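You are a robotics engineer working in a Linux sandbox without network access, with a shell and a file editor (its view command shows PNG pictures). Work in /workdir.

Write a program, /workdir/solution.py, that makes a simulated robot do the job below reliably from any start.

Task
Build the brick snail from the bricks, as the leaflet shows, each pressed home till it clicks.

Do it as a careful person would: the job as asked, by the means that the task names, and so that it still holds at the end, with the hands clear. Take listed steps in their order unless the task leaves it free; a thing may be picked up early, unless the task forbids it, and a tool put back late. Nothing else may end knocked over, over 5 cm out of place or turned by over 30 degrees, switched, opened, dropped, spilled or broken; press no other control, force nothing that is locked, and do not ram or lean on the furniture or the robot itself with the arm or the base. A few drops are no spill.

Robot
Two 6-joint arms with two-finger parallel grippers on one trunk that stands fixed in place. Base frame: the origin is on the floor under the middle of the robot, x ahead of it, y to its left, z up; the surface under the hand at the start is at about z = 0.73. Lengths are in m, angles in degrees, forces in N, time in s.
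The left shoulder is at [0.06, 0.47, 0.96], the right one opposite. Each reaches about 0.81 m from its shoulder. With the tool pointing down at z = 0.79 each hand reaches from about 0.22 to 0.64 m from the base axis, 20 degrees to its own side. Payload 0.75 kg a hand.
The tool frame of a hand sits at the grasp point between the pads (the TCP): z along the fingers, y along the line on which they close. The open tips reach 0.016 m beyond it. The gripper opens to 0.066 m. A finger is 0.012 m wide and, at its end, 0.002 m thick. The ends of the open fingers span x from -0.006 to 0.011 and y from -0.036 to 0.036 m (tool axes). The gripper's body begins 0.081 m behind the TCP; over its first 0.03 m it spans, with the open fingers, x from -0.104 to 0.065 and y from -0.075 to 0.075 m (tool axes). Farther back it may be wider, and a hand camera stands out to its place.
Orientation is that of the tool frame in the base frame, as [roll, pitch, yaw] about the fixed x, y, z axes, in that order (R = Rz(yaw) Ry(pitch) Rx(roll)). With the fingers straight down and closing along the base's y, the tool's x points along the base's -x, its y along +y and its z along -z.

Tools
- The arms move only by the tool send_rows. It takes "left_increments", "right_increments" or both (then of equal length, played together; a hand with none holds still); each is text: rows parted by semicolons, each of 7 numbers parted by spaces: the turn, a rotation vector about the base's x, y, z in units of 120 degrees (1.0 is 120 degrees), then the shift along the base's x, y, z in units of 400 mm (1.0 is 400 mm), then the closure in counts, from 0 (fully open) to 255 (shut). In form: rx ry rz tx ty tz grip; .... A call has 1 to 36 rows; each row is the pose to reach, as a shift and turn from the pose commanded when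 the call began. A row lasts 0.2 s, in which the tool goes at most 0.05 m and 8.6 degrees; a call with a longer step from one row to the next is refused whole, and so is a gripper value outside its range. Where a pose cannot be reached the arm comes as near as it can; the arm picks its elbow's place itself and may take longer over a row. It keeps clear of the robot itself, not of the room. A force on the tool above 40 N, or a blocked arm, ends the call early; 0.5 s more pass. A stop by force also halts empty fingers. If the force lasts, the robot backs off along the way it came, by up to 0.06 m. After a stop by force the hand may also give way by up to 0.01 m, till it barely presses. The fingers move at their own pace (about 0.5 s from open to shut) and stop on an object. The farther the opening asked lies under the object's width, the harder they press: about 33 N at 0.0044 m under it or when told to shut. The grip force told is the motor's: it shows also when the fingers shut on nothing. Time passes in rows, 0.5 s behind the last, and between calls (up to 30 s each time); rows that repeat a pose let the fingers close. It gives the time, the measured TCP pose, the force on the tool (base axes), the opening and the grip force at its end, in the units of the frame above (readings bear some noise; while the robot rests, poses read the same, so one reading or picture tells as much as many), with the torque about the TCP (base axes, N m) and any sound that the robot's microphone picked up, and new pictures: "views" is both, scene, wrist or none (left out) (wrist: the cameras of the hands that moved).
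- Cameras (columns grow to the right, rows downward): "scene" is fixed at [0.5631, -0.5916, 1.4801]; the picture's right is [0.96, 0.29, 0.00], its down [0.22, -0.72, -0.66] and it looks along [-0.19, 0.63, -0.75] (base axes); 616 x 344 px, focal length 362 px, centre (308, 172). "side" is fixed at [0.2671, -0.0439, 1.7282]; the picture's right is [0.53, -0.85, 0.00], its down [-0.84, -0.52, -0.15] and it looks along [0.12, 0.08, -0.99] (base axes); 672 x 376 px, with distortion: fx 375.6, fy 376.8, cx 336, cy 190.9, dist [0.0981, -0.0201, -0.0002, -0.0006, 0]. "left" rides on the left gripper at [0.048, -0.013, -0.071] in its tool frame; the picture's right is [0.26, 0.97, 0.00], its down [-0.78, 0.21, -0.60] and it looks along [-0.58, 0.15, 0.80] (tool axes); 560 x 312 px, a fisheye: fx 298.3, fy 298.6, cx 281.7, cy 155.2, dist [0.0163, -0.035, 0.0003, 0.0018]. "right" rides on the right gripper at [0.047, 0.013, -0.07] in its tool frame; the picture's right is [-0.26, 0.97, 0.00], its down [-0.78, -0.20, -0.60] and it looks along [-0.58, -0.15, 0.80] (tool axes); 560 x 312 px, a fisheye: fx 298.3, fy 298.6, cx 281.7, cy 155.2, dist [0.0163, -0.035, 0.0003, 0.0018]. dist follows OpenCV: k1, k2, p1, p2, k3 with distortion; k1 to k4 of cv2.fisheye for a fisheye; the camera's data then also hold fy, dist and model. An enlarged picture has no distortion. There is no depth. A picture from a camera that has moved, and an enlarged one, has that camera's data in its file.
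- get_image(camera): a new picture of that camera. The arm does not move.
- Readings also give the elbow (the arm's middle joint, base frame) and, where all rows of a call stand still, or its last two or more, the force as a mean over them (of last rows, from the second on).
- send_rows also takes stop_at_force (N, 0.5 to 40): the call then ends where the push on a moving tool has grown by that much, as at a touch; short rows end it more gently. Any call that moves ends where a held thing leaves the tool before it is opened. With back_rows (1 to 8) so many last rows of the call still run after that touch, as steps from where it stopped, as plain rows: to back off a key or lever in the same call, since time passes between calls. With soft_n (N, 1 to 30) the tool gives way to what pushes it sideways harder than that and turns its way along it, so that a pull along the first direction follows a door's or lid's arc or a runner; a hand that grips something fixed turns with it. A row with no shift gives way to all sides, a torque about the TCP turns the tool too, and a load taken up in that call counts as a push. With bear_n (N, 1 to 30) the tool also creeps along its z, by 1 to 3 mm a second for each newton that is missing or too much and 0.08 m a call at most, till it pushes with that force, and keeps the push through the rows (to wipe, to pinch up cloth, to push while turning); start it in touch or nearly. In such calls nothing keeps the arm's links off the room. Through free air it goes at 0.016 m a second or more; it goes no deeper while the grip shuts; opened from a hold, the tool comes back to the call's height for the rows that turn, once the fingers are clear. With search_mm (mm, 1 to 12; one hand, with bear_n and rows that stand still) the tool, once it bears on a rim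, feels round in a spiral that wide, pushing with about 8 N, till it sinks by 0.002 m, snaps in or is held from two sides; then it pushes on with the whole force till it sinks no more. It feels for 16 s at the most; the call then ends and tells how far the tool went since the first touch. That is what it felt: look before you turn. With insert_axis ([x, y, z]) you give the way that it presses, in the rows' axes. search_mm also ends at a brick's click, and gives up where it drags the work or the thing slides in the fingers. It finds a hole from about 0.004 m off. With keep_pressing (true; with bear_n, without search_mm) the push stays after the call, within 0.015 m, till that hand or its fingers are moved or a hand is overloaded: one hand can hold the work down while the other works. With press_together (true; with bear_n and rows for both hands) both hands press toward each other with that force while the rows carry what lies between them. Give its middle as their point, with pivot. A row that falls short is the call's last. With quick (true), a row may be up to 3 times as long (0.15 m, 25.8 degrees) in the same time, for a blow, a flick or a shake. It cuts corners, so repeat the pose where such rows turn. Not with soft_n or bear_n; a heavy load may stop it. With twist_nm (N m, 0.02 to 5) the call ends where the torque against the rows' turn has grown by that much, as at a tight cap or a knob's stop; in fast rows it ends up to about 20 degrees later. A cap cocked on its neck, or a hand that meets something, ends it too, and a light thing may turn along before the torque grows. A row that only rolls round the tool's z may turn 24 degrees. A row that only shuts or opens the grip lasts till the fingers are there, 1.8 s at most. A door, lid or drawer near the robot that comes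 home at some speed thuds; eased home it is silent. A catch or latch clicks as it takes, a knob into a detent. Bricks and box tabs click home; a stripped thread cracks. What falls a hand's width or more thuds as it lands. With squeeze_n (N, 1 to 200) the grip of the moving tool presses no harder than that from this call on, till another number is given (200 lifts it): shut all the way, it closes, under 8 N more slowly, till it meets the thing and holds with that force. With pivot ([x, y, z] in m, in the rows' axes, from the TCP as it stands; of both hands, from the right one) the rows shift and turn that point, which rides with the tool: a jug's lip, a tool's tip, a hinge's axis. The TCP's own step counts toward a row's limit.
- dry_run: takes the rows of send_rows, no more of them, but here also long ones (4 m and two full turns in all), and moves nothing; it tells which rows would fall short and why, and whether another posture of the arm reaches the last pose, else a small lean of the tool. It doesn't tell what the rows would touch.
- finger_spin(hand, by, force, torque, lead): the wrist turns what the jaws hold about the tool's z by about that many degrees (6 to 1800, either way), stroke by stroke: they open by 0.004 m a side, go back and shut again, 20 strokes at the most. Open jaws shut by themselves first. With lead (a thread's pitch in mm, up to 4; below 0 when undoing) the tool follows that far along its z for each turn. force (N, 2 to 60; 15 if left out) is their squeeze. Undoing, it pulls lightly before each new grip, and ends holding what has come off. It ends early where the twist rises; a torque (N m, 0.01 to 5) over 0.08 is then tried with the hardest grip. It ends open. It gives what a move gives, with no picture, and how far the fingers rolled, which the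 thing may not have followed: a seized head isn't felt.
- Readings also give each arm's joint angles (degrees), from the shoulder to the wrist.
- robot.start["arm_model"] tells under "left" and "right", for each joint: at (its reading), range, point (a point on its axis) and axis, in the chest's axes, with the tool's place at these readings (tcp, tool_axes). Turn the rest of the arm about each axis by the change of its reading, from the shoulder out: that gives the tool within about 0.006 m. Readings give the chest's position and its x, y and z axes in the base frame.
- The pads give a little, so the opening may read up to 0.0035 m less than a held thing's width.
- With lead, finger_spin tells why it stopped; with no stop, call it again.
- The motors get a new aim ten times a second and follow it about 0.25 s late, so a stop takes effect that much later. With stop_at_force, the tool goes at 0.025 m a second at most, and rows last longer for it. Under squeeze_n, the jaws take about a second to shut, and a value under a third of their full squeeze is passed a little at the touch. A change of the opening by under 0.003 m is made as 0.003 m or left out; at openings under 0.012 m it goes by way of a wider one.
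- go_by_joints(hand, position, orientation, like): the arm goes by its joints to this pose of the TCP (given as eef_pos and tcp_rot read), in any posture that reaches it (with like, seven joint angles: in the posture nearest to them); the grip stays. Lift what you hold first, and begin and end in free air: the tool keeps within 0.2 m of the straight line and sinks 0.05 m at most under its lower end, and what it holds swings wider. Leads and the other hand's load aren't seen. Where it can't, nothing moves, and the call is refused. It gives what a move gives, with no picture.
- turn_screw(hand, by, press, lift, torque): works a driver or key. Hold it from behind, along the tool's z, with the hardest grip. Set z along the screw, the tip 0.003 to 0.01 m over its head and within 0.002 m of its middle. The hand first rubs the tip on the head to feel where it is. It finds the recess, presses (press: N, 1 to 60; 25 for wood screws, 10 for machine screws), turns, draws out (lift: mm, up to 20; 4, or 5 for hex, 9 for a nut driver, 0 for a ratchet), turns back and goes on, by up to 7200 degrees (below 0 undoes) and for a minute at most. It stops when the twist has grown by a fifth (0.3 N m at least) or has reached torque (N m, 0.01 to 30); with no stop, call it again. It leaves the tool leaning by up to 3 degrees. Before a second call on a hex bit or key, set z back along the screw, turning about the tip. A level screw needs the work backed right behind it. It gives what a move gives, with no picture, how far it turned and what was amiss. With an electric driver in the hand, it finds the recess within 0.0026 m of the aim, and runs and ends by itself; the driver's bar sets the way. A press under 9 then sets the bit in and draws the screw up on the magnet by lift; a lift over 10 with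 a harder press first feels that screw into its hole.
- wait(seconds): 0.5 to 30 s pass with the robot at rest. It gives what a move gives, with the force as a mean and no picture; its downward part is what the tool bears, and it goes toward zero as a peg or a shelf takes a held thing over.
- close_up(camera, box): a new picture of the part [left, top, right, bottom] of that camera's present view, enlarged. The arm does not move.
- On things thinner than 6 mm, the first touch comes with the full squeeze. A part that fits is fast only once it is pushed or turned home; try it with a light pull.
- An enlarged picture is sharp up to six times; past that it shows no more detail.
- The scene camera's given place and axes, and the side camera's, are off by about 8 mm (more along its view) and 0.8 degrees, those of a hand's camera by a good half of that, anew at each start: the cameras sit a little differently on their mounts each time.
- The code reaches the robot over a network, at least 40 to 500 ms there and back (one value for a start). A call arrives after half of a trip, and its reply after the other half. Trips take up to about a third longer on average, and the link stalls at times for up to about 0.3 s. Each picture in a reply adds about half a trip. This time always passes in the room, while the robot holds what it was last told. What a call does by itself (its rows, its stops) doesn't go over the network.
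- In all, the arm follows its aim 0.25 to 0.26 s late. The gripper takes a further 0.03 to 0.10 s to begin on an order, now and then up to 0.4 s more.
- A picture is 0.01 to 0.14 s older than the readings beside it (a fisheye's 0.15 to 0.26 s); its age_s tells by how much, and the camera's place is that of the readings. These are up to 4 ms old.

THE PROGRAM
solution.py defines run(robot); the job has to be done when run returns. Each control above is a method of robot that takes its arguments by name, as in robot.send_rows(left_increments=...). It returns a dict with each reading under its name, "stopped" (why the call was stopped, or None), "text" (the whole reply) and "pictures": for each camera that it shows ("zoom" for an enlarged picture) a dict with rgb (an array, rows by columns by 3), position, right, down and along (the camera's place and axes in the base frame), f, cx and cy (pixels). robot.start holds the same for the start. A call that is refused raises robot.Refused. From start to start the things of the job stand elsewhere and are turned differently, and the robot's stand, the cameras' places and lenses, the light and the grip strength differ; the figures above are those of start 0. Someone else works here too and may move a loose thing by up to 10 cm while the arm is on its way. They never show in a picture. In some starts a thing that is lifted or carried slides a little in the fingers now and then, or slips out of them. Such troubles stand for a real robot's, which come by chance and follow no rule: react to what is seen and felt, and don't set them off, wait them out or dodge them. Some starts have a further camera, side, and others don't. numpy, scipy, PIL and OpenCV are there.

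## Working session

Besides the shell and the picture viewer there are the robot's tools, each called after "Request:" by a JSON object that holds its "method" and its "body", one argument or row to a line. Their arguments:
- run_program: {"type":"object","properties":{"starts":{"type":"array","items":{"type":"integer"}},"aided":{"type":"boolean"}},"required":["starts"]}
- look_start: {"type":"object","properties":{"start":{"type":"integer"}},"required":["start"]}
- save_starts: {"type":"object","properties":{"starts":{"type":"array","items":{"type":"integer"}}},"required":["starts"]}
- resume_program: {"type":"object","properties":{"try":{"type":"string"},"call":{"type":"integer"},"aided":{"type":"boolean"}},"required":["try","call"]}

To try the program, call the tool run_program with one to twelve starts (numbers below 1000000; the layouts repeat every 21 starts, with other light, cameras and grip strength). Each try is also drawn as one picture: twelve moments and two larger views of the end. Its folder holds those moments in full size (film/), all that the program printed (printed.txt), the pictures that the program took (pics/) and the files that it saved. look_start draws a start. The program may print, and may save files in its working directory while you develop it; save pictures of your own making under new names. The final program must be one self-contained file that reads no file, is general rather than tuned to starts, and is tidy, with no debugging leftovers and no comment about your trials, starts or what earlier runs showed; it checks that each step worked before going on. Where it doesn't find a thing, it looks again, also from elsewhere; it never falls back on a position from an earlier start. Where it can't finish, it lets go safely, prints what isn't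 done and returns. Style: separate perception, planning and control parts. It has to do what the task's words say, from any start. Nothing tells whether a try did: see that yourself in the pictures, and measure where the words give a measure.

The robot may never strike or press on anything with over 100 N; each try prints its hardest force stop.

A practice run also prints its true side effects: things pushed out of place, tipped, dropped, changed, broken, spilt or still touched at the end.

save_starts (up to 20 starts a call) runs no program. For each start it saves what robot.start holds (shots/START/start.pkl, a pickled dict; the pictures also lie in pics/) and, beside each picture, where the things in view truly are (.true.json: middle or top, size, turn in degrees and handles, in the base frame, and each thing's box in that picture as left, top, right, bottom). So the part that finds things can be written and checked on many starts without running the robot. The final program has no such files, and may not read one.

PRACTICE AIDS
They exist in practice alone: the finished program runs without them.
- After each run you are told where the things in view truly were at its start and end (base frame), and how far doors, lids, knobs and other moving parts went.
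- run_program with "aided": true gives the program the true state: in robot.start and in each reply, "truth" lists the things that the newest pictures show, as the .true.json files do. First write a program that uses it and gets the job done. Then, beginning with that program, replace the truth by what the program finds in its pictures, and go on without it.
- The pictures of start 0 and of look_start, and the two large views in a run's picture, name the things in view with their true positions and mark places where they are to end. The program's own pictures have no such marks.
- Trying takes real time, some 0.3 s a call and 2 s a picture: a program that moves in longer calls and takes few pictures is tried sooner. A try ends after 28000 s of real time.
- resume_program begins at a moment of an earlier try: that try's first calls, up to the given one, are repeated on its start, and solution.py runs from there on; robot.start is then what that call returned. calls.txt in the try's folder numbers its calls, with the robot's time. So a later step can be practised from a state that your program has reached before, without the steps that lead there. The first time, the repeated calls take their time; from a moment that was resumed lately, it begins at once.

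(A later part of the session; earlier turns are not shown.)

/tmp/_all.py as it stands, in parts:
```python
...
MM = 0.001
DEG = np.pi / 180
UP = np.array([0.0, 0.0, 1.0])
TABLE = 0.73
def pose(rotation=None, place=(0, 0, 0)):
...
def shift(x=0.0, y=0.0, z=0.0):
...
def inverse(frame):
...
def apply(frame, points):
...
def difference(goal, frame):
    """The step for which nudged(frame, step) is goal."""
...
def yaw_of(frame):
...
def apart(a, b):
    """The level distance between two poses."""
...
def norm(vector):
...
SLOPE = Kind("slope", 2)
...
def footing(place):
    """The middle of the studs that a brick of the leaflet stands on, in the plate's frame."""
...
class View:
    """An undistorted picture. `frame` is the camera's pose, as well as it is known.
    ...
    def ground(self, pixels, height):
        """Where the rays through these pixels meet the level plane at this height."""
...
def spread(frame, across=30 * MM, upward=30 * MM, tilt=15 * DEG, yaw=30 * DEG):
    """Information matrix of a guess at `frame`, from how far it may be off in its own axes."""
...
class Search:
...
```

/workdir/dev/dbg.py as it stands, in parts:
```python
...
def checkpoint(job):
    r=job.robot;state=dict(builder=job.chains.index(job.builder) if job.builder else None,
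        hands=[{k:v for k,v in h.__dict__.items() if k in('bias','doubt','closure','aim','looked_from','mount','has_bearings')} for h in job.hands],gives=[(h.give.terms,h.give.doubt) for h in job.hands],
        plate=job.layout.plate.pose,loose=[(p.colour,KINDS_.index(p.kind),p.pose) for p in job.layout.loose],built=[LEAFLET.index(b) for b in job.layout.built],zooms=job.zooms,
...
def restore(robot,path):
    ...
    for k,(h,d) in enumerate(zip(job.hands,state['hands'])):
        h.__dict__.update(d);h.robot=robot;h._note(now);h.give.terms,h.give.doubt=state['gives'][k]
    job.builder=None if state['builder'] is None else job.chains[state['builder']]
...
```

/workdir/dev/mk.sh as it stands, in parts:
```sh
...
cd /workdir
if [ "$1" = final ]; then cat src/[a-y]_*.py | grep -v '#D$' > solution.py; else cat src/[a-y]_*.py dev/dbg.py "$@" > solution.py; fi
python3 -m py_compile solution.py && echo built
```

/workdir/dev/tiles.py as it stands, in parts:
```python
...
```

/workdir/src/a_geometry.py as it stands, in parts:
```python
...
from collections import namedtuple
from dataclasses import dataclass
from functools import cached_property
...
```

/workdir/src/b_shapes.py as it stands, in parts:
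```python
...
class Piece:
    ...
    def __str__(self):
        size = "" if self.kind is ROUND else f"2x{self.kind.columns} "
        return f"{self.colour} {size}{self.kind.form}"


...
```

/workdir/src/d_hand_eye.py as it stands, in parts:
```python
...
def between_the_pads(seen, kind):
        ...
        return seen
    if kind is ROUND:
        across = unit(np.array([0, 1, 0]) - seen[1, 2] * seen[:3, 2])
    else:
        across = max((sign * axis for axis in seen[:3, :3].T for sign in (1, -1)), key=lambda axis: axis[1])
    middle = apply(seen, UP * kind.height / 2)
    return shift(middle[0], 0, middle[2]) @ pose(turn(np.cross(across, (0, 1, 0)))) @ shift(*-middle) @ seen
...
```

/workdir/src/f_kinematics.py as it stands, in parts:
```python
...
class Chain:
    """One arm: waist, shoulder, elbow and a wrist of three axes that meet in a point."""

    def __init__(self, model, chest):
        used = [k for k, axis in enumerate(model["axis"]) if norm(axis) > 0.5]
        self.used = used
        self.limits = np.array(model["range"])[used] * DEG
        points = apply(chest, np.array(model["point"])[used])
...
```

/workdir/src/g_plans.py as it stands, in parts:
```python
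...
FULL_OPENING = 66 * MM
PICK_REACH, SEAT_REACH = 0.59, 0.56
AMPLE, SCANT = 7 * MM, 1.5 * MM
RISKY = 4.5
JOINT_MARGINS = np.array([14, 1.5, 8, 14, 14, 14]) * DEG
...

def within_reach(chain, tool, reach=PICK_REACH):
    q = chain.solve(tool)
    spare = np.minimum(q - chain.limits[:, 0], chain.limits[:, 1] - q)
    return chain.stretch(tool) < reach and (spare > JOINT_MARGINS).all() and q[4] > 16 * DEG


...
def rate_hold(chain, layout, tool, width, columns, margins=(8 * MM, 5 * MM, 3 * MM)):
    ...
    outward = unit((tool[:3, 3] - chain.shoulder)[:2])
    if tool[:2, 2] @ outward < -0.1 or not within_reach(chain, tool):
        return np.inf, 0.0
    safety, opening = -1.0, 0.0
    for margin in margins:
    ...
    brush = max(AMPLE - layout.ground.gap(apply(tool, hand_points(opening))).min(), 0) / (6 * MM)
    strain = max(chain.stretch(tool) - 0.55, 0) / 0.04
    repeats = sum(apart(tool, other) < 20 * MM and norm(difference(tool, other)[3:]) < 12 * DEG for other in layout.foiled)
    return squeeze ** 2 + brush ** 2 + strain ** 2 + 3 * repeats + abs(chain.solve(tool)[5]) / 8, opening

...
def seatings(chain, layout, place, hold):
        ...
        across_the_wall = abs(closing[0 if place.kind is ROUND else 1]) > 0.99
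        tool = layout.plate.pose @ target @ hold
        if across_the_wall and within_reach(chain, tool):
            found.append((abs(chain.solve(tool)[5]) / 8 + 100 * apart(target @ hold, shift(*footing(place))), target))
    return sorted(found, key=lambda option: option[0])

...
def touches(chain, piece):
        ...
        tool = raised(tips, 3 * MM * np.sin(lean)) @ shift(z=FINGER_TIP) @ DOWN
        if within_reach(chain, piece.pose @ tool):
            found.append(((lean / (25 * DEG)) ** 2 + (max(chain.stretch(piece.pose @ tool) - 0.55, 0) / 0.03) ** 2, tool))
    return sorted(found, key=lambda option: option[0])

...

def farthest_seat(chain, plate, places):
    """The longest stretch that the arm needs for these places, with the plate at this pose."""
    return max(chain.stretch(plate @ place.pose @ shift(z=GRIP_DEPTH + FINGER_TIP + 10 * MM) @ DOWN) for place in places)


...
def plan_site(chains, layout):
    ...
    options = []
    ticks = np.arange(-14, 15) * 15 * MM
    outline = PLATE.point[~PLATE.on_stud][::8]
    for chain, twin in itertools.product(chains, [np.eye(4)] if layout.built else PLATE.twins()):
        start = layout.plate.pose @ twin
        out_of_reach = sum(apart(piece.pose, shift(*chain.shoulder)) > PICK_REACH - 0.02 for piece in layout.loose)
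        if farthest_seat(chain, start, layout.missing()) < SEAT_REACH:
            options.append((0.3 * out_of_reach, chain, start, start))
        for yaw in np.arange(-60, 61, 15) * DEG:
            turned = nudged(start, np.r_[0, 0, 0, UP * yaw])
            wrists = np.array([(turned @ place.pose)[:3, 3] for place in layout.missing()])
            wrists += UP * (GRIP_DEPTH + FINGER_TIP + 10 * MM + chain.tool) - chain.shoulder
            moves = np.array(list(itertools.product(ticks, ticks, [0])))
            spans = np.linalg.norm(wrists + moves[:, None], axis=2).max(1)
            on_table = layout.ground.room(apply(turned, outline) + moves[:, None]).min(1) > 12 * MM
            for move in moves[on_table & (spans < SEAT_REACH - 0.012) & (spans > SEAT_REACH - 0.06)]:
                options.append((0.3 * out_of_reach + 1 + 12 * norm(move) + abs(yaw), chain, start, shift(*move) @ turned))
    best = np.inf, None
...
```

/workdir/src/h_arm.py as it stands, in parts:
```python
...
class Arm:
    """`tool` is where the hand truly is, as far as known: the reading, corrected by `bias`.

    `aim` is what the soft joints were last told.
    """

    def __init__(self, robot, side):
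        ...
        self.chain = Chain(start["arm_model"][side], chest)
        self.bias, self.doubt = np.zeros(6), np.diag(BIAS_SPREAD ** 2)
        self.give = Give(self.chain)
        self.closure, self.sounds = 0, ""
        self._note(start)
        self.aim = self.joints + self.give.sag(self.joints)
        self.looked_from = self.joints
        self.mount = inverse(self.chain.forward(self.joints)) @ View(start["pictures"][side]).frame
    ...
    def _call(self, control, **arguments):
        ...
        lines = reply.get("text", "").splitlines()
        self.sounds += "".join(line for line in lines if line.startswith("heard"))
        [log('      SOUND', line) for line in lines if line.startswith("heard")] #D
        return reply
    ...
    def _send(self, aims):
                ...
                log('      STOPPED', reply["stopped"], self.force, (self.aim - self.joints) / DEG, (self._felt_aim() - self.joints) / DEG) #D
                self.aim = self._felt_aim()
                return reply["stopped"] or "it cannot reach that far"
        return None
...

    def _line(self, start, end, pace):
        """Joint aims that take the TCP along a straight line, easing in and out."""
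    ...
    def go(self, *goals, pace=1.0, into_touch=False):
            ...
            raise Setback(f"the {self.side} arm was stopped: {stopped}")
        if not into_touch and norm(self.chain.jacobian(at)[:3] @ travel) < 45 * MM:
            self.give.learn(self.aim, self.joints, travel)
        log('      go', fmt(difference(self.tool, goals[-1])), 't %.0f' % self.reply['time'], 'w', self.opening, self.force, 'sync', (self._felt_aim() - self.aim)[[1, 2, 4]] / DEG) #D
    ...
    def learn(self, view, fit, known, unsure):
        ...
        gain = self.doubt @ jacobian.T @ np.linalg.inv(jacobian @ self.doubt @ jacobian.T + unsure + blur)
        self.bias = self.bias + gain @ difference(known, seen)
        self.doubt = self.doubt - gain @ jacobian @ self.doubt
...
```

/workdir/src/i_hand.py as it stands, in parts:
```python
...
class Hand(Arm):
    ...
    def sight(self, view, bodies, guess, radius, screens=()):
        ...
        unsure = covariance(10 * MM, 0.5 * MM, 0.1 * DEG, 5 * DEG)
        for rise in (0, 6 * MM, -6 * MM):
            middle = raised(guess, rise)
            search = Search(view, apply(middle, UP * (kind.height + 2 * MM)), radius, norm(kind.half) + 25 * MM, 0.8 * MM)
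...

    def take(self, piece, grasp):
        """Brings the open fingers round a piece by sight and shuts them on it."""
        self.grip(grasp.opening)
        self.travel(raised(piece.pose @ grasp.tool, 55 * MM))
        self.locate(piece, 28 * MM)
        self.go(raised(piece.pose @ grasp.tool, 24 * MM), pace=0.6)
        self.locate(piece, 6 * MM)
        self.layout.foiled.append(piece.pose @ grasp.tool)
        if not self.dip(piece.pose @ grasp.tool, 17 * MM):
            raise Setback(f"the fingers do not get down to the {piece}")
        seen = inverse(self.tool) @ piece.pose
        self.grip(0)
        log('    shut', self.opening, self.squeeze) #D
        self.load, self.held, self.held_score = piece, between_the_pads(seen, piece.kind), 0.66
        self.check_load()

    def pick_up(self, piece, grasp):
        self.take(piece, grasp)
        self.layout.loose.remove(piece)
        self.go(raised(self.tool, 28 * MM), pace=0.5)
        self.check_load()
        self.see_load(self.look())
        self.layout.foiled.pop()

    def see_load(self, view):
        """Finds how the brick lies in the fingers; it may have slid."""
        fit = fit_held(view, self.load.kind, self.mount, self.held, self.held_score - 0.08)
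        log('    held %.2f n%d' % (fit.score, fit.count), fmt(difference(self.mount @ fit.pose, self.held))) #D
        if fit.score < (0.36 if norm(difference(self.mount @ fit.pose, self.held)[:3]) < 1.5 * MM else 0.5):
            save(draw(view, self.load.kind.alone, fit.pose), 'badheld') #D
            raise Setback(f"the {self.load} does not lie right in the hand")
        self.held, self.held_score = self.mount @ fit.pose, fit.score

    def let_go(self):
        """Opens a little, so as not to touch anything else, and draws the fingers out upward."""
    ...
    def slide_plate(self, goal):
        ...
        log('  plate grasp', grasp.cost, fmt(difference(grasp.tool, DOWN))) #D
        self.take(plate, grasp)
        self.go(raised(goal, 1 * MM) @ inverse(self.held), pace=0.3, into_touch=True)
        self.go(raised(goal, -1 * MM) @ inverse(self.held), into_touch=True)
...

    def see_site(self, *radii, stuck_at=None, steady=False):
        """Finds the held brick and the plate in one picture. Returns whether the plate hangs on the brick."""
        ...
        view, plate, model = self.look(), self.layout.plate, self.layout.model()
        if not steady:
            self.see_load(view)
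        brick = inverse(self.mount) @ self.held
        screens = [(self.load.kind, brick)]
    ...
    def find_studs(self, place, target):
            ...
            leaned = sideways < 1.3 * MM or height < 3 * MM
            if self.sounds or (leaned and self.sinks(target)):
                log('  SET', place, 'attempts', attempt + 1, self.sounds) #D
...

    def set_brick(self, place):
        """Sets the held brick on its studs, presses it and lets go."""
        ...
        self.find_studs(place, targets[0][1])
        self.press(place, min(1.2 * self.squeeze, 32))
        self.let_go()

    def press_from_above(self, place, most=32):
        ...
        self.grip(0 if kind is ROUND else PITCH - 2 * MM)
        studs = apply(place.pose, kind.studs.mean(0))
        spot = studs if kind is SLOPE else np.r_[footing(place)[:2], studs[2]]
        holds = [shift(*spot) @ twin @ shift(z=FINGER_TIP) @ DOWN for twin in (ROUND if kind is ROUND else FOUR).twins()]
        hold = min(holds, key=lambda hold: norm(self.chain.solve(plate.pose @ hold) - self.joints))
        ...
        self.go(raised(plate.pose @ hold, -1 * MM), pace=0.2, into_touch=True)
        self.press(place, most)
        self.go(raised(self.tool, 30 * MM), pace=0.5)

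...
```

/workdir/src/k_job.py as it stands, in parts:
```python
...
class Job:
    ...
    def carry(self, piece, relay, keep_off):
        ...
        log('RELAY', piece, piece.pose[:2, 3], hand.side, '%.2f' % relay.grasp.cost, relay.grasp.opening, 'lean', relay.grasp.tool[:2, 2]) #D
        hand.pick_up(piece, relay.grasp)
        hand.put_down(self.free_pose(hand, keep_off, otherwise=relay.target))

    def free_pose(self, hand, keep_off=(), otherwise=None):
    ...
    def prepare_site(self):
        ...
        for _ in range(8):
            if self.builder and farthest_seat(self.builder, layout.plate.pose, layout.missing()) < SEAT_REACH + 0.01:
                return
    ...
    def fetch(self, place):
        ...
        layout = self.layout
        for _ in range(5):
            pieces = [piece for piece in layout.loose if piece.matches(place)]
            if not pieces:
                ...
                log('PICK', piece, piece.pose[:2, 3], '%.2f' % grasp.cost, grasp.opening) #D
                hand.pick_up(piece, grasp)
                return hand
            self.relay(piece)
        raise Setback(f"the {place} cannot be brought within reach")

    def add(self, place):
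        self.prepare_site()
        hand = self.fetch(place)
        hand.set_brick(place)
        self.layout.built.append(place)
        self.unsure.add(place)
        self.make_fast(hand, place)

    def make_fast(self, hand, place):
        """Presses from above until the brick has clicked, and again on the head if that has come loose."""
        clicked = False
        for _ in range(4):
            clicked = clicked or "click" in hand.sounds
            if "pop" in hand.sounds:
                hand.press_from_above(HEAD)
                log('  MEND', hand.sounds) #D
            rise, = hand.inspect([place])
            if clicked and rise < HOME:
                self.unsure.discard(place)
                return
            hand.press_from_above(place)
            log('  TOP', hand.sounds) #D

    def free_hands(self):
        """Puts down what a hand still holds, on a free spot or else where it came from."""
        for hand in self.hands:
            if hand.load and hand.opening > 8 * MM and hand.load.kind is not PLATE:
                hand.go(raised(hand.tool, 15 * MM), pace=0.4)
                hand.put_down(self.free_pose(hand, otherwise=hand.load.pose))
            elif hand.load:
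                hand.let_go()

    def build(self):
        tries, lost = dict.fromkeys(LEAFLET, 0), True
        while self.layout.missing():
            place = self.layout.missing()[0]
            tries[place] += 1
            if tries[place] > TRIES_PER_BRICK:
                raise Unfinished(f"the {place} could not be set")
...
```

```bash
cd /workdir && cat runs/02[68]_start*/log.txt | grep "sight " | awk '{k=$2; s=$6; b=int(s*20)/20; c[k" "b]++} END{for (x in c) print x, c[x]}' | sort | tr '\n' ';'; echo; cat > dev/t_glare.py <<'EOF'
import sys;sys.path.insert(0,'dev')
from lib import *
def load(f):
    d=json.load(open(f[:-4]+'.json'));d['rgb']=cv2.imread(f)[...,::-1];return d
def raw_of(run,overlay):
    ov=cv2.resize(cv2.imread(f'runs/{run}/{overlay}'),(56,56),interpolation=cv2.INTER_AREA).astype(float)
    fs=[f for f in sorted(glob.glob(f'runs/{run}/pics/*zoom.png'))]
    def d(f):
        im=cv2.imread(f)
        return 1e9 if im.shape[:2]!=(560,560) else np.abs(cv2.resize(im,(56,56),interpolation=cv2.INTER_AREA)-ov).mean()
    return min(fs,key=d)
if __name__=='__main__':
  for ov in ('v084_lost.jpg','v097_lost.jpg','v149_lost.jpg'):
    f=raw_of('028_start10',ov);print(f)
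    for glare in (0,0.5,0.8,1):
        v=View(load(f),glare);spot=v.ground([280,230],TABLE+0.02)
        s=Search(v,spot,20*MM,62*MM,0.8*MM);sc,g=best_turn(s,SLOPE,4*DEG)
        seen=inverse(v.frame)@g;pr=seen,spread(seen,10*MM,10*MM,3*DEG,8*DEG)
        fit=refine(v,SLOPE.alone,refine(v,SLOPE.alone,seen,3*MM,pr).pose,1*MM,pr)
        print(glare,'%.2f %.2f %.2f'%(sc,fit.score,fit.stud_score),fmt(difference(v.frame@fit.pose,np.eye(4))))
EOF
python3 dev/t_glare.py
```

```text
brick 0 4;brick 0.05 4;brick 0.1 1;brick 0.15 4;brick 0.2 1;brick 0.45 1;brick 0.55 2;brick 0.6 10;brick 0.65 16;brick 0.7 52;brick 0.75 103;brick 0.8 72;brick 0.85 2;plate 0 1;plate 0.15 2;plate 0.2 6;plate 0.25 5;plate 0.3 3;plate 0.4 3;plate 0.5 2;plate 0.55 3;plate 0.6 11;plate 0.65 146;plate 0.7 282;plate 0.75 342;plate 0.8 75;plate 0.85 3;round 0.6 6;round 0.65 11;round 0.7 6;round 0.75 3;slope 0.05 2;slope 0.1 1;slope 0.3 1;slope 0.5 14;slope 0.55 6;slope 0.6 4;slope 0.65 6;slope 0.7 16;slope 0.75 26;slope 0.8 18;slope 0.85 2;
runs/028_start10/pics/610_zoom.png
0 0.46 0.54 0.50 [ 262.2   38.2  727.5 |   2.5   1.3 -74.6]
0.5 0.53 0.63 0.65 [ 262.2   38.1  727.7 |   2.6   1.5 -74.2]
0.8 0.57 0.65 0.67 [ 262.1   38.1  727.9 |   2.7   1.9 -74.1]
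1 0.60 0.65 0.67 [ 262.1   38.1  727.9 |   2.7   2.0 -74.0]
runs/028_start10/pics/671_zoom.png
0 0.45 0.53 0.44 [ 262.4   38.2  728.0 |   2.7   1.5 -74.5]
0.5 0.53 0.62 0.64 [ 262.3   38.2  728.2 |   2.5   1.9 -74.1]
0.8 0.58 0.64 0.67 [ 262.3   38.2  728.2 |   2.4   1.9 -74.0]
1 0.60 0.65 0.66 [ 262.3   38.2  728.3 |   2.6   2.0 -74.0]
runs/028_start10/pics/910_zoom.png
0 0.46 0.56 0.49 [ 262.6   38.1  728.1 |   2.2   1.3 -74.4]
0.5 0.52 0.63 0.65 [ 262.5   38.0  728.2 |   2.0   1.7 -73.9]
0.8 0.57 0.66 0.69 [ 262.5   38.0  728.3 |   2.1   1.7 -73.9]
1 0.60 0.66 0.68 [ 262.5   38.0  728.4 |   2.2   1.9 -73.8]
```

```bash
cd /workdir && grep -h "misfit black" runs/02[5-8]*/log.txt | cut -c1-90 | head -12; python3 - <<'EOF'
import re
def sub(path, a, b, n=1):
    s=open(path).read()
    assert s.count(a)>=1, (path,a)
    if n==1: assert s.count(a)==1, (path,a,s.count(a))
    open(path,'w').write(s.replace(a,b))
# chain
sub('src/f_kinematics.py','''    """One arm: waist, shoulder, elbow and a wrist of three axes that meet in a point."""
''','''    """One arm: waist, shoulder, elbow and a wrist of three axes that meet in a point.

    `bias` is what has to be added to the joints' readings to give their true angles, as far as known.
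    """
''')
sub('src/f_kinematics.py','''        self.used = used
''','''        self.used, self.bias = used, np.zeros(6)
''')
# arm
s=open('src/h_arm.py').read()
s=s.replace('self.bias, self.doubt = np.zeros(6), np.diag(BIAS_SPREAD ** 2)','self.doubt = np.diag(BIAS_SPREAD ** 2)')
s=s.replace('self.bias = self.bias + gain','self.chain.bias = self.chain.bias + gain').replace('self.bias','self.chain.bias')
s=s.replace('''the reading, corrected by `bias`.

    `aim` is what the soft joints were last told.
''','''the reading, corrected by the chain's bias.

    `aim` is what the soft joints were last told. Rows only add to it, so after a stop it is merely a guess.
''')
s=s.replace('''        self.aim = self.joints + self.give.sag(self.joints)
        self.looked_from''','''        self.aim, self.aim_is_guess = self.joints + self.give.sag(self.joints), True
        self.looked_from''')
s=s.replace('''                self.aim = self._felt_aim()
''','''                self.aim, self.aim_is_guess = self._felt_aim(), True
''')
s=s.replace('''    def _line(self, start, end, pace):''','''    def _confirm_aim(self):
        """Tells the robot the aim outright. The tool has to be in free air."""
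        frame, like = self.chain.forward(self.aim), np.zeros(7)
        like[self.chain.used] = self.aim / DEG
        angles = Rotation.from_matrix(frame[:3, :3]).as_euler("xyz", degrees=True)
        self._note(self._call(self.robot.go_by_joints, hand=self.side, position=frame[:3, 3].tolist(),
                              orientation=angles.tolist(), like=like.tolist()))
        self.aim_is_guess = False

    def _line(self, start, end, pace):''')
s=s.replace('''        if not into_touch and norm(self.chain.jacobian(at)[:3] @ travel) < 45 * MM:
''','''        if self.aim_is_guess:
            if not into_touch and norm(self.chain.jacobian(at)[:3] @ travel) > 20 * MM:
                self._confirm_aim()
        elif not into_touch and norm(self.chain.jacobian(at)[:3] @ travel) < 45 * MM:
''')
open('src/h_arm.py','w').write(s)
# plans
sub('src/g_plans.py','''def within_reach(chain, tool, reach=PICK_REACH):
    q = chain.solve(tool)
    spare = np.minimum(q - chain.limits[:, 0], chain.limits[:, 1] - q)
    return chain.stretch(tool) < reach and (spare > JOINT_MARGINS).all() and q[4] > 16 * DEG
''','''def strain(chain, tool):
    """The cost of a low tool pose near the end of the arm's reach or near the robot's body; infinite past them."""
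    q = chain.solve(tool) - chain.bias
    spare = np.minimum(q - chain.limits[:, 0], chain.limits[:, 1] - q)
    stretch = chain.stretch(tool)
    if stretch > PICK_REACH or (spare < JOINT_MARGINS).any() or q[4] < 16 * DEG:
        return np.inf
    ahead = apply(chain.forward(q), -0.1 * UP)[0] - BODY_FRONT
    excesses = (stretch - 0.55) / 0.04, (8 * DEG - spare[1]) / (4 * DEG), (25 * MM - ahead) / (15 * MM)
    return sum(max(excess, 0) ** 2 for excess in excesses) + abs(q[5]) / 8 if ahead > 0 else np.inf


def within_reach(chain, tool):
    return strain(chain, tool) < np.inf
''')
sub('src/g_plans.py','''PICK_REACH, SEAT_REACH = 0.59, 0.56
''','''PICK_REACH, SEAT_REACH = 0.59, 0.56
BODY_FRONT = 0.252
''')
sub('src/g_plans.py','''    if tool[:2, 2] @ outward < -0.1 or not within_reach(chain, tool):
        return np.inf, 0.0
''','''    effort = np.inf if tool[:2, 2] @ outward < -0.1 else strain(chain, tool)
    if effort == np.inf:
        return np.inf, 0.0
''')
sub('src/g_plans.py','''    strain = max(chain.stretch(tool) - 0.55, 0) / 0.04
''','')
sub('src/g_plans.py','''    return squeeze ** 2 + brush ** 2 + strain ** 2 + 3 * repeats + abs(chain.solve(tool)[5]) / 8, opening''','''    return effort + squeeze ** 2 + brush ** 2 + 3 * repeats, opening''')
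sub('src/g_plans.py','''        tool = layout.plate.pose @ target @ hold
        if across_the_wall and within_reach(chain, tool):
            found.append((abs(chain.solve(tool)[5]) / 8 + 100 * apart(target @ hold, shift(*footing(place))), target))
''','''        effort = strain(chain, layout.plate.pose @ target @ hold) if across_the_wall else np.inf
        if effort < np.inf:
            found.append((effort + 100 * apart(target @ hold, shift(*footing(place))), target))
''')
sub('src/g_plans.py','''        if within_reach(chain, piece.pose @ tool):
            found.append(((lean / (25 * DEG)) ** 2 + (max(chain.stretch(piece.pose @ tool) - 0.55, 0) / 0.03) ** 2, tool))
''','''        if within_reach(chain, piece.pose @ tool):
            found.append(((lean / (25 * DEG)) ** 2 + strain(chain, piece.pose @ tool), tool))
''')
sub('src/g_plans.py','''def farthest_seat(chain, plate, places):
    """The longest stretch that the arm needs for these places, with the plate at this pose."""
    return max(chain.stretch(plate @ place.pose @ shift(z=GRIP_DEPTH + FINGER_TIP + 10 * MM) @ DOWN) for place in places)
''','''def seat_margins(chain, plate, places, moves=np.zeros((1, 3))):
    """For each move of the plate from this pose: by how much all these places are then well within reach."""
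    seats = np.array([(plate @ place.pose)[:3, 3] for place in places]) + moves[:, None]
    wrists = seats + UP * (GRIP_DEPTH + FINGER_TIP + 10 * MM + chain.tool)
    return np.minimum(SEAT_REACH - np.linalg.norm(wrists - chain.shoulder, axis=2), seats[..., 0] - BODY_FRONT - 30 * MM).min(1)
''')
sub('src/g_plans.py','''        if farthest_seat(chain, start, layout.missing()) < SEAT_REACH:
''','''        if seat_margins(chain, start, layout.missing()) > 0:
''')
sub('src/g_plans.py','''            wrists = np.array([(turned @ place.pose)[:3, 3] for place in layout.missing()])
            wrists += UP * (GRIP_DEPTH + FINGER_TIP + 10 * MM + chain.tool) - chain.shoulder
            moves = np.array(list(itertools.product(ticks, ticks, [0])))
            spans = np.linalg.norm(wrists + moves[:, None], axis=2).max(1)
            on_table = layout.ground.room(apply(turned, outline) + moves[:, None]).min(1) > 12 * MM
            for move in moves[on_table & (spans < SEAT_REACH - 0.012) & (spans > SEAT_REACH - 0.06)]:
''','''            margins = seat_margins(chain, turned, layout.missing(), moves)
            on_table = layout.ground.room(apply(turned, outline) + moves[:, None]).min(1) > 12 * MM
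            for move in moves[on_table & (margins > 12 * MM) & (margins < 60 * MM)]:
''')
sub('src/g_plans.py','''    ticks = np.arange(-14, 15) * 15 * MM
''','''    ticks = np.arange(-14, 15) * 15 * MM
    moves = np.array(list(itertools.product(ticks, ticks, [0])))
''')
sub('src/k_job.py','''farthest_seat(self.builder, layout.plate.pose, layout.missing()) < SEAT_REACH + 0.01''','''seat_margins(self.builder, layout.plate.pose, layout.missing()) > -10 * MM''')
EOF
grep -n "farthest_seat\|within_reach(" src/*.py dev/simplan.py | cut -c1-140
```

```text
    misfit black round 0.69 n66 [  -0.1    0.1   -0.1 |  0.5   0.9   0.0]
    misfit black round 0.68 n64 [  -0.0    0.0   -0.1 |  0.9   0.6   0.0]
    misfit black round 0.81 n64 [  -0.2    0.0    0.5 |  0.8   0.7   0.0]
    misfit black round 0.68 n64 [  -0.1   -0.0   -0.1 |  0.8   0.7   0.0]
    misfit black round 0.81 n73 [  -0.2   -0.1    1.2 |  0.1   1.3   0.0]
    misfit black round 0.80 n62 [   0.1   -0.2    1.3 |  0.4   0.6   0.0]
    misfit black round 0.61 n76 [   0.2    0.3    1.0 | -0.2  -0.2  -0.0]
    misfit black round 0.66 n66 [  -0.2    0.0    0.7 | -0.7   0.7  -0.0]
    misfit black round 0.71 n77 [  -0.0   -0.2    0.8 |  0.4   0.5  -0.0]
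    misfit black round 0.72 n61 [  -0.0    0.0    0.3 |  0.4   0.6  -0.0]
    misfit black round 0.25 n66 [  -0.1   -0.1   -0.6 |  0.2  -1.1   0.0]
    misfit black round 0.00 n0 [   0.0   -0.0    0.0 |  0.0   0.0   0.0]
src/g_plans.py:99:def within_reach(chain, tool):
src/g_plans.py:250:        if within_reach(chain, piece.pose @ tool):
src/g_plans.py:267:                if room >= now - 0.1 * MM and within_reach(chain, shift(*move) @ piece.pose @ tool):
src/i_hand.py:162:                      if within_reach(self.chain, goal @ grasp.tool)
```

```bash
cd /workdir && cat > dev/sub.py <<'EOF'
def sub(path, a, b):
    path='/workdir/'+path
    s=open(path).read()
    assert s.count(a)==1, (path,a,s.count(a))
    open(path,'w').write(s.replace(a,b))
def between(path, a, b, new):
    path='/workdir/'+path
    s=open(path).read()
    assert s.count(a)==1, (path,a,s.count(a))
    i=s.index(a); j=s.index(b,i+1) if b else len(s)
    open(path,'w').write(s[:i]+new+s[j:])
EOF
python3 - <<'EOF'
import sys;sys.path.insert(0,'dev')
from sub import *
A,H,J,G='src/h_arm.py','src/i_hand.py','src/k_job.py','src/g_plans.py'
sub(A,'''        self._note(self._call(self.robot.go_by_joints, hand=self.side, position=frame[:3, 3].tolist(),
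                              orientation=angles.tolist(), like=like.tolist()))
        self.aim_is_guess = False
''','''        with suppress(Setback):
            self._note(self._call(self.robot.go_by_joints, hand=self.side, position=frame[:3, 3].tolist(),
                                  orientation=angles.tolist(), like=like.tolist()))
            self.aim_is_guess = False
        log('      confirm', self.aim_is_guess, (self.aim - self.joints) / DEG) #D
''')
sub('src/a_geometry.py','from dataclasses','from contextlib import suppress\nfrom dataclasses')
sub(A,'''        self.closure, self.sounds = 0, ""
''','''        self.closure, self.sounds, self.popped = 0, "", False
''')
sub(A,'''        self.sounds += "".join(line for line in lines if line.startswith("heard"))
''','''        heard = "".join(line for line in lines if line.startswith("heard"))
        self.sounds, self.popped = self.sounds + heard, self.popped or "pop" in heard
''')
sub(H,'''        for rise in (0, 6 * MM, -6 * MM):
            middle''','''        for rise, view.glare in ((0, 0), (0, GLARE), (6 * MM, GLARE), (-6 * MM, GLARE)):
            middle''')
between(H,'''    def take(self, piece, grasp):''','''    def see_load(self, view):''','''    def take(self, piece, grasp):
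        """Brings the open fingers round a piece by sight and shuts them on it.

        Returns False if, seen from near by, the piece is out of reach for this grasp.
        """
        self.grip(grasp.opening)
        self.travel(raised(piece.pose @ grasp.tool, 55 * MM))
        self.layout.foiled.append(piece.pose @ grasp.tool)
        self.locate(piece, 28 * MM)
        if not within_reach(self.chain, piece.pose @ grasp.tool):
            log('  BEYOND', (self.chain.solve(piece.pose @ grasp.tool) - self.chain.bias) / DEG) #D
            return False
        self.go(raised(piece.pose @ grasp.tool, 24 * MM), pace=0.6)
        self.locate(piece, 6 * MM)
        if not self.dip(piece.pose @ grasp.tool, 17 * MM):
            raise Setback(f"the fingers do not get down to the {piece}")
        seen = inverse(self.tool) @ piece.pose
        self.grip(0)
        log('    shut', self.opening, self.squeeze) #D
        self.load, self.held, self.held_score = piece, between_the_pads(seen, piece.kind), 0.66
        self.check_load()
        return True

    def pick_up(self, piece, grasp):
        if not self.take(piece, grasp):
            return False
        self.layout.loose.remove(piece)
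        self.go(raised(self.tool, 28 * MM), pace=0.5)
        self.check_load()
        self.see_load(self.look())
        self.layout.foiled.pop()
        return True

''')
sub(H,'''        self.take(plate, grasp)
''','''        if not self.take(plate, grasp):
            return
''')
between(H,'''            if self.sounds or (leaned and self.sinks(target)):''','''    def set_brick(self, place):''','''            if "click" in self.sounds or (leaned and self.sinks(target)):
                log('  SET', place, 'attempts', attempt + 1, self.sounds) #D
                return
            if self.popped:
                raise Setback("a brick of the model has come loose")
            touched = self.tool
        raise Setback(f"the {self.load} does not find its studs")

    def sinks(self, target):
        """Leans on the brick where it has landed. Returns whether its studs have caught it."""
        if self.load.kind is ROUND:
            return self.ease_in()
        self.push(min(1.1 * self.squeeze, 24))
        if "click" in self.sounds:
            return True
        self.see_site(6 * MM, 28 * MM)
        if sum(self.offset(target)) < 3.5 * MM:
            return True
        self.push(0)
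        return False

    def ease_in(self):
        """Presses a round brick harder step by step, as long as it gives. Returns whether it did.

        It stands on the overhang, which bears little: so the push leans toward the neck.
        """
        heights = []
        for force in np.arange(2, 12, 1.2):
            self.push(force, self.layout.plate.pose[:3, :3] @ (-0.2, 0, -1))
            heights.append(self.tool[2, 3])
            if self.sounds or (len(heights) > 3 and heights[-4] - heights[-1] < 0.6 * MM):
                break
        self.push(0)
        return "click" in self.sounds or heights[0] - heights[-1] > 1.2 * MM

    def press(self, most):
        """Presses harder step by step until something is heard."""
        for force in np.arange(min(most, 20), most + 1, 3):
            if not self.sounds and norm(self.force) < 34:
                self.push(force)
        self.push(0)

''')
sub(H,'''        self.press(place, min(1.2 * self.squeeze, 32))
''','''        if place.kind is not ROUND:
            self.press(min(1.2 * self.squeeze, 32))
''')
sub(H,'''        self.press(place, most)
''','''        if kind is ROUND:
            self.ease_in()
        else:
            self.press(most)
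''')
sub(H,'''        studs = apply(place.pose, kind.studs.mean(0))
        spot = studs if kind is SLOPE else np.r_[footing(place)[:2], studs[2]]
        holds = [shift(*spot) @ twin''','''        holds = [shift(*pressing_spot(place)) @ twin''')
sub(H,'''    def see_site(self, *radii, stuck_at=None, steady=False):''','''    def see_site(self, *radii, stuck_at=None):''')
sub(H,'''        if not steady:
            self.see_load(view)
''','''        self.see_load(view)
''')
open(G,'a').write('''

def pressing_spot(place):
    """Where the finger ends best press on a brick's studs, in the plate's frame."""
    studs = apply(place.pose, place.kind.studs.mean(0))
    return studs if place.kind is SLOPE else np.r_[footing(place)[:2], studs[2]]


def topmost(layout):
    """The built bricks that can be pressed hard from above, the latest first."""
    def covers(upper, lower):
        return (upper.pose[2, 3] > lower.pose[2, 3]
                and level_gaps(pressing_spot(lower), column_of(upper.kind, upper.pose)) < PITCH - 1 * MM)

    return [brick for brick in reversed(layout.built)
            if brick.kind is not ROUND and not any(covers(other, brick) for other in layout.built)]
''')
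sub(J,'''        hand.pick_up(piece, relay.grasp)
        hand.put_down(self.free_pose(hand, keep_off, otherwise=relay.target))
''','''        if hand.pick_up(piece, relay.grasp):
            hand.put_down(self.free_pose(hand, keep_off, otherwise=relay.target))
''')
sub(J,'''                hand.pick_up(piece, grasp)
                return hand
            self.relay(piece)
''','''                if hand.pick_up(piece, grasp):
                    return hand
            else:
                self.relay(piece)
''')
sub(J,'''        for _ in range(5):
            pieces''','''        for _ in range(7):
            pieces''')
between(J,'''    def add(self, place):''','''    def free_hands(self):''','''    def add(self, place):
        self.prepare_site()
        self.mend()
        hand = self.fetch(place)
        hand.set_brick(place)
        self.layout.built.append(place)
        self.unsure.add(place)
        self.make_fast(hand, place)

    def make_fast(self, hand, place):
        """Presses from above until the brick has clicked and is seen to be home."""
        clicked = False
        for _ in range(4):
            clicked = clicked or "click" in hand.sounds
            self.mend()
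            rise, = hand.inspect([place])
            if clicked and rise < HOME:
                return self.unsure.discard(place)
            if not clicked and rise == np.inf:
                self.unsure.discard(place)
                self.layout.built.remove(place)
                raise Setback(f"the {place} has not stayed on its place")
            hand.press_from_above(place)
            log('  TOP', hand.sounds) #D

    def mend(self):
        """If a brick was heard to come off its studs, presses on the model until it has clicked back."""
        if any(hand.popped for hand in self.hands):
            hand = self.use(self.builder)
            for place in topmost(self.layout):
                hand.press_from_above(place)
                log('  MEND', place, hand.sounds) #D
                if "click" in hand.sounds:
                    break
            for hand in self.hands:
                hand.popped = False

''')
sub('dev/dbg.py',"""k in('bias','doubt',""","""k in('doubt','aim_is_guess',""")
sub('dev/dbg.py',"""gives=[(h.give.terms,h.give.doubt) for h in job.hands],""","""gives=[(h.give.terms,h.give.doubt,h.chain.bias) for h in job.hands],""")
sub('dev/dbg.py',"""h.give.terms,h.give.doubt=state['gives'][k]""","""h.give.terms,h.give.doubt,h.chain.bias=state['gives'][k]""")
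sub('src/b_shapes.py','''        size = "" if self.kind is ROUND else f"2x{self.kind.columns} "''','''        size = "" if self.kind in (ROUND, PLATE) else f"2x{self.kind.columns} "''')
EOF
dev/mk.sh; cat dev/simplan.py | head -60
```

```text
built
exec(open("/workdir/dev/lib.py").read());exec(open('/workdir/dev/tiles.py').read())
KINDS=[TWO,THREE,FOUR,SLOPE,ROUND,PLATE];d=pickle.load(open('/workdir/shots/0/start.pkl','rb'))
C=[Chain(d['arm_model'][s],shift(0,0,.96)) for s in('left','right')]
def get_layout(s):
    d=load_tiles(s);top=from_above([View(p) for c,p in d['fixed'] if c=='side'])
    F,F2=([Sighting(KINDS[f[0]],*f[1:]) for f in pickle.load(open(f'/tmp/F_{s}_{cam}.pkl','rb'))] for cam in('side','scene'))
    if len(F)<15: F=merged(F,F2)
    L=Layout();L.take_in(Census([f.pose for f in F if f.kind is PLATE][0],allot(F,LEAFLET,[]),Ground(top,F)));return L
if __name__=='__main__':
  for s in map(int,sys.argv[1:]) if len(sys.argv)>1 else SETS:
    t0=time.time();L=get_layout(s);site=plan_site(C,L);out=[]
    if not site: print(s,'NO SITE');continue
    b,L.plate.pose,goal=site;out.append('%s %s'%('LR'[C.index(b)],np.round(difference(goal,L.plate.pose)[[0,1,5]]/[MM,MM,DEG])))
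    def relay(p,keep=()):
        plan=plan_relay(C,b,L,p,keep)
        if plan:
            c,g,tg=plan;p.pose=tg;out.append('%s%.1f@%d'%('LR'[C.index(c)],g.cost,np.arccos(-g.tool[2,2])/DEG));return True
        can=any(g.cost<RISKY for c in C for g in grasps(c,L,p))
        dr=None if can else plan_drag(C,L,p)
        if dr: p.pose=shift(*dr.move)@p.pose;out.append('DRAG%s%s@%d'%('LR'[C.index(dr.chain)],np.round(dr.move[:2]/MM),np.arccos(-dr.tool[2,2])/DEG));return True
        w=plan_making_way(C,b,L,p,keep)
        if w: out.append('WAY');return relay(*w)
        out.append('FAIL-'+str(p)+str([len(grasps(c,L,p)) for c in C]));cv2.imwrite('/tmp/fail_%d.png'%s,draw_layout(L,str(p),900));return False
    if goal is not L.plate.pose:
        for p in in_the_way(L,goal): relay(p,sweep(L.plate.pose,goal))
        out.append('plate%d'%len(grasps(b,L,L.plate)));L.plate.pose=goal
    for place in LEAFLET:
        for k in range(5):
            o=[(building_grasp(b,L,p,place),p) for p in L.loose if p.matches(place)]
            g,p=min(o,key=lambda o:o[0].cost if o[0] else 1e9)
            if g or not relay(p): break
        out.append(('(%.1f)'%g.cost if g.cost>1.5 else '.') if g else 'NONE');L.loose.remove(p);L.built.append(place)
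    print(s,s%21,' '.join(out),'%.0fs'%(time.time()-t0),flush=True)
```

```bash
cd /workdir && ls /tmp/F_* | wc -l; grep -n "SETS" dev/tiles.py | head -2; (timeout 550 python3 dev/simplan.py 0 1 2 45 46 47 48 7 50 9 > /tmp/s1.txt 2>&1 &) ; timeout 550 python3 dev/simplan.py 52 53 54 13 56 57 16 17 42 43 > /tmp/s2.txt 2>&1; sleep 5; cat /tmp/s1.txt /tmp/s2.txt | cut -c1-260
```

```text
40
7:SETS=[0,1,2,7,9,13,16,17,42,43,45,46,47,48,50,52,53,54,56,57]
0 0 R [-75. -45.  15.] R0.1@0 plate260 . L0.5@14 . . L0.2@10 . . L0.4@14 . DRAGR[-69. -58.]@25 . . L0.0@0 . . L0.2@0 . L2.4@35 . L0.9@19 . L0.2@10 . 12s
1 1 R [ -30. -150.    0.] R0.2@0 R0.4@4 plate220 . DRAGR[-66.  24.]@40 R3.9@40 . R2.8@30 . L0.1@4 . . L0.2@10 . . . . R0.4@14 . L2.8@25 . . L0.3@10 . L0.1@4 . 14s
2 2 R [-30. -30.   0.] R0.1@0 plate382 . L1.2@25 . . . . L0.1@0 . . . . L2.6@25 . L0.1@4 . (1.7) L0.3@10 . R0.5@10 . 10s
45 3 L [-75.  45.   0.] L0.1@0 plate268 . (1.8) R0.1@0 . . R0.4@4 . L0.4@10 . R0.1@0 . . . R0.0@0 . R0.1@0 . . . (1.6) 17s
46 4 L [0. 0. 0.] . R2.1@34 . R1.6@30 . . R1.5@29 . . R2.1@34 . L1.4@25 . . R0.1@4 . L0.5@10 . L1.8@19 . R0.0@0 . R0.0@0 . 24s
47 5 R [-15. -30.  30.] L0.0@0 plate364 (3.1) L0.5@14 . . L0.4@14 . . L0.0@0 . . . . L0.7@19 . L0.1@0 . L0.0@0 . L0.2@10 . L0.0@4 . 18s
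48 6 R [-15. -15.   0.] plate392 . L0.5@14 . . L0.3@10 . . L0.1@4 . R3.3@4 . (2.3) . L0.1@4 . L0.2@10 . L0.2@4 . (1.9) L0.2@4 . 18s
7 7 L [-60.  45.  15.] L0.2@0 plate286 . WAY L0.1@0 R1.1@25 . L0.8@19 . . R2.1@30 . L0.6@14 . R1.6@29 . . . R1.6@29 . (2.0) . . L1.5@25 . 20s
52 10 R [0. 0. 0.] . R3.6@40 . . R1.4@25 . . R1.9@30 . . . (2.5) L0.2@4 . L0.2@0 . L0.1@4 . L0.2@4 . L0.1@4 . 27s
53 11 L [-45.  30.   0.] plate297 . R1.1@25 . R0.2@4 . . FAIL-white 2x3 brick[0, 5] NONE . R1.1@25 . . . R0.1@0 . R1.1@25 . . . . 6s
54 12 L [0. 0. 0.] . R0.1@0 . R0.2@0 . . R0.8@19 . . R0.3@0 . R0.1@0 . . L1.2@19 . R0.2@0 . . . . 10s
13 13 R [0. 0. 0.] . . . L2.3@35 . . L0.2@10 . . . . . L0.0@0 . L0.2@10 . L0.2@10 . L0.0@0 . 13s
56 14 L [0. 0. 0.] . R0.2@10 . R0.1@0 . . R0.1@0 . . R0.1@4 . . L0.9@19 . R0.0@0 . DRAGR[-16. -89.]@25 R0.5@14 . R0.5@14 . L0.5@10 . L2.5@35 . 17s
57 15 L [-60.  45. -45.] plate256 . . R0.5@14 . . R0.2@10 . . L0.9@19 . L0.7@19 . . R0.4@14 . R0.3@10 . . . (1.5) 7s
16 16 R [-105. -105.  -15.] R0.2@0 plate160 . L2.1@30 . . L0.2@4 . . L0.0@0 . . . . R0.9@19 . (1.7) . L0.3@10 . L0.1@4 . 11s
17 17 R [-30. -30.   0.] plate376 . L0.2@10 . L1.4@25 . L0.2@10 . . L0.2@10 . . . . L0.0@0 . L0.2@0 . (3.2) L0.0@4 . L0.2@10 . 14s
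42 0 R [-60. -60.  15.] R0.1@0 plate256 R3.0@10 . L0.5@14 . . L0.2@10 . . L0.4@14 . DRAGR[-45. -78.]@30 R1.5@14 . . L0.1@0 . . L0.0@0 . L2.5@35 . L1.0@19 . L0.2@10 . 15s
43 1 R [ -30. -135.    0.] R0.2@0 R0.4@4 plate224 . DRAGR[-66.  24.]@40 R3.4@35 . R2.5@30 . L0.2@4 . . L0.2@10 . . . . R0.4@14 . L3.0@25 . . L0.4@14 . L0.0@4 . 12s
```

```bash
cd /workdir && sleep 20; tail -2 /tmp/s1.txt | cut -c1-250; cat > /tmp/t.py <<'EOF'
__name__='x'
exec(open('/workdir/dev/simplan.py').read())
L=get_layout(53)
p=[p for p in L.loose if str(p)=='white 2x3 brick'][0];print(p.pose[:2,3],yaw_of(p.pose)/DEG)
for g in grasps(C[1],L,p): print(round(g.cost,2),g.opening,np.round(g.tool[:3,2],2),round(strain(C[1],p.pose@g.tool),2))
EOF
python3 /tmp/t.py; python3 - <<'EOF'
import glob,json
xs=[]
for f in sorted(glob.glob('/workdir/shots/*/pics/000_side.true.json')+glob.glob('/workdir/shots/*/000_side.true.json')):
    d=json.load(open(f)); d=d if isinstance(d,list) else d.get('things',d)
    xs.append((min(t['centre'][0] for t in d if 'brick' in t['name']),f.split('/')[3]))
print(sorted(xs)[:14])
EOF
```

```text
50 8 R [0. 0. 0.] . . (2.4) L0.1@4 . . R0.9@14 . . . . R1.5@25 . L2.9@10 . L1.7@30 . . L0.6@14 . 9s
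9 9 L [-90.  75.   0.] L0.0@0 plate232 . R0.4@10 . . R0.0@0 . R0.1@0 . . R0.0@0 . . R0.1@0 . R0.1@0 . L0.4@10 . (3.1) . . 12s
[ 0.217 -0.194] 5.093441136615482
5.82 0.0396 [-0.34  0.17 -0.93] 0.59
6.03 0.04360000000000001 [-0.25  0.17 -0.95] 1.93
6.34 0.04360000000000001 [-0.25  0.17 -0.95] 2.24
6.55 0.0396 [-0.34  0.17 -0.93] 1.63
7.11 0.0396 [-0.42  0.17 -0.89] 1.4
[(0.21, '11'), (0.21, '32'), (0.212, '19'), (0.212, '40'), (0.228, '27'), (0.228, '6'), (0.246, '29'), (0.246, '8'), (0.248, '17'), (0.248, '38'), (0.253, '15'), (0.253, '36'), (0.26, '24'), (0.26, '3')]
```

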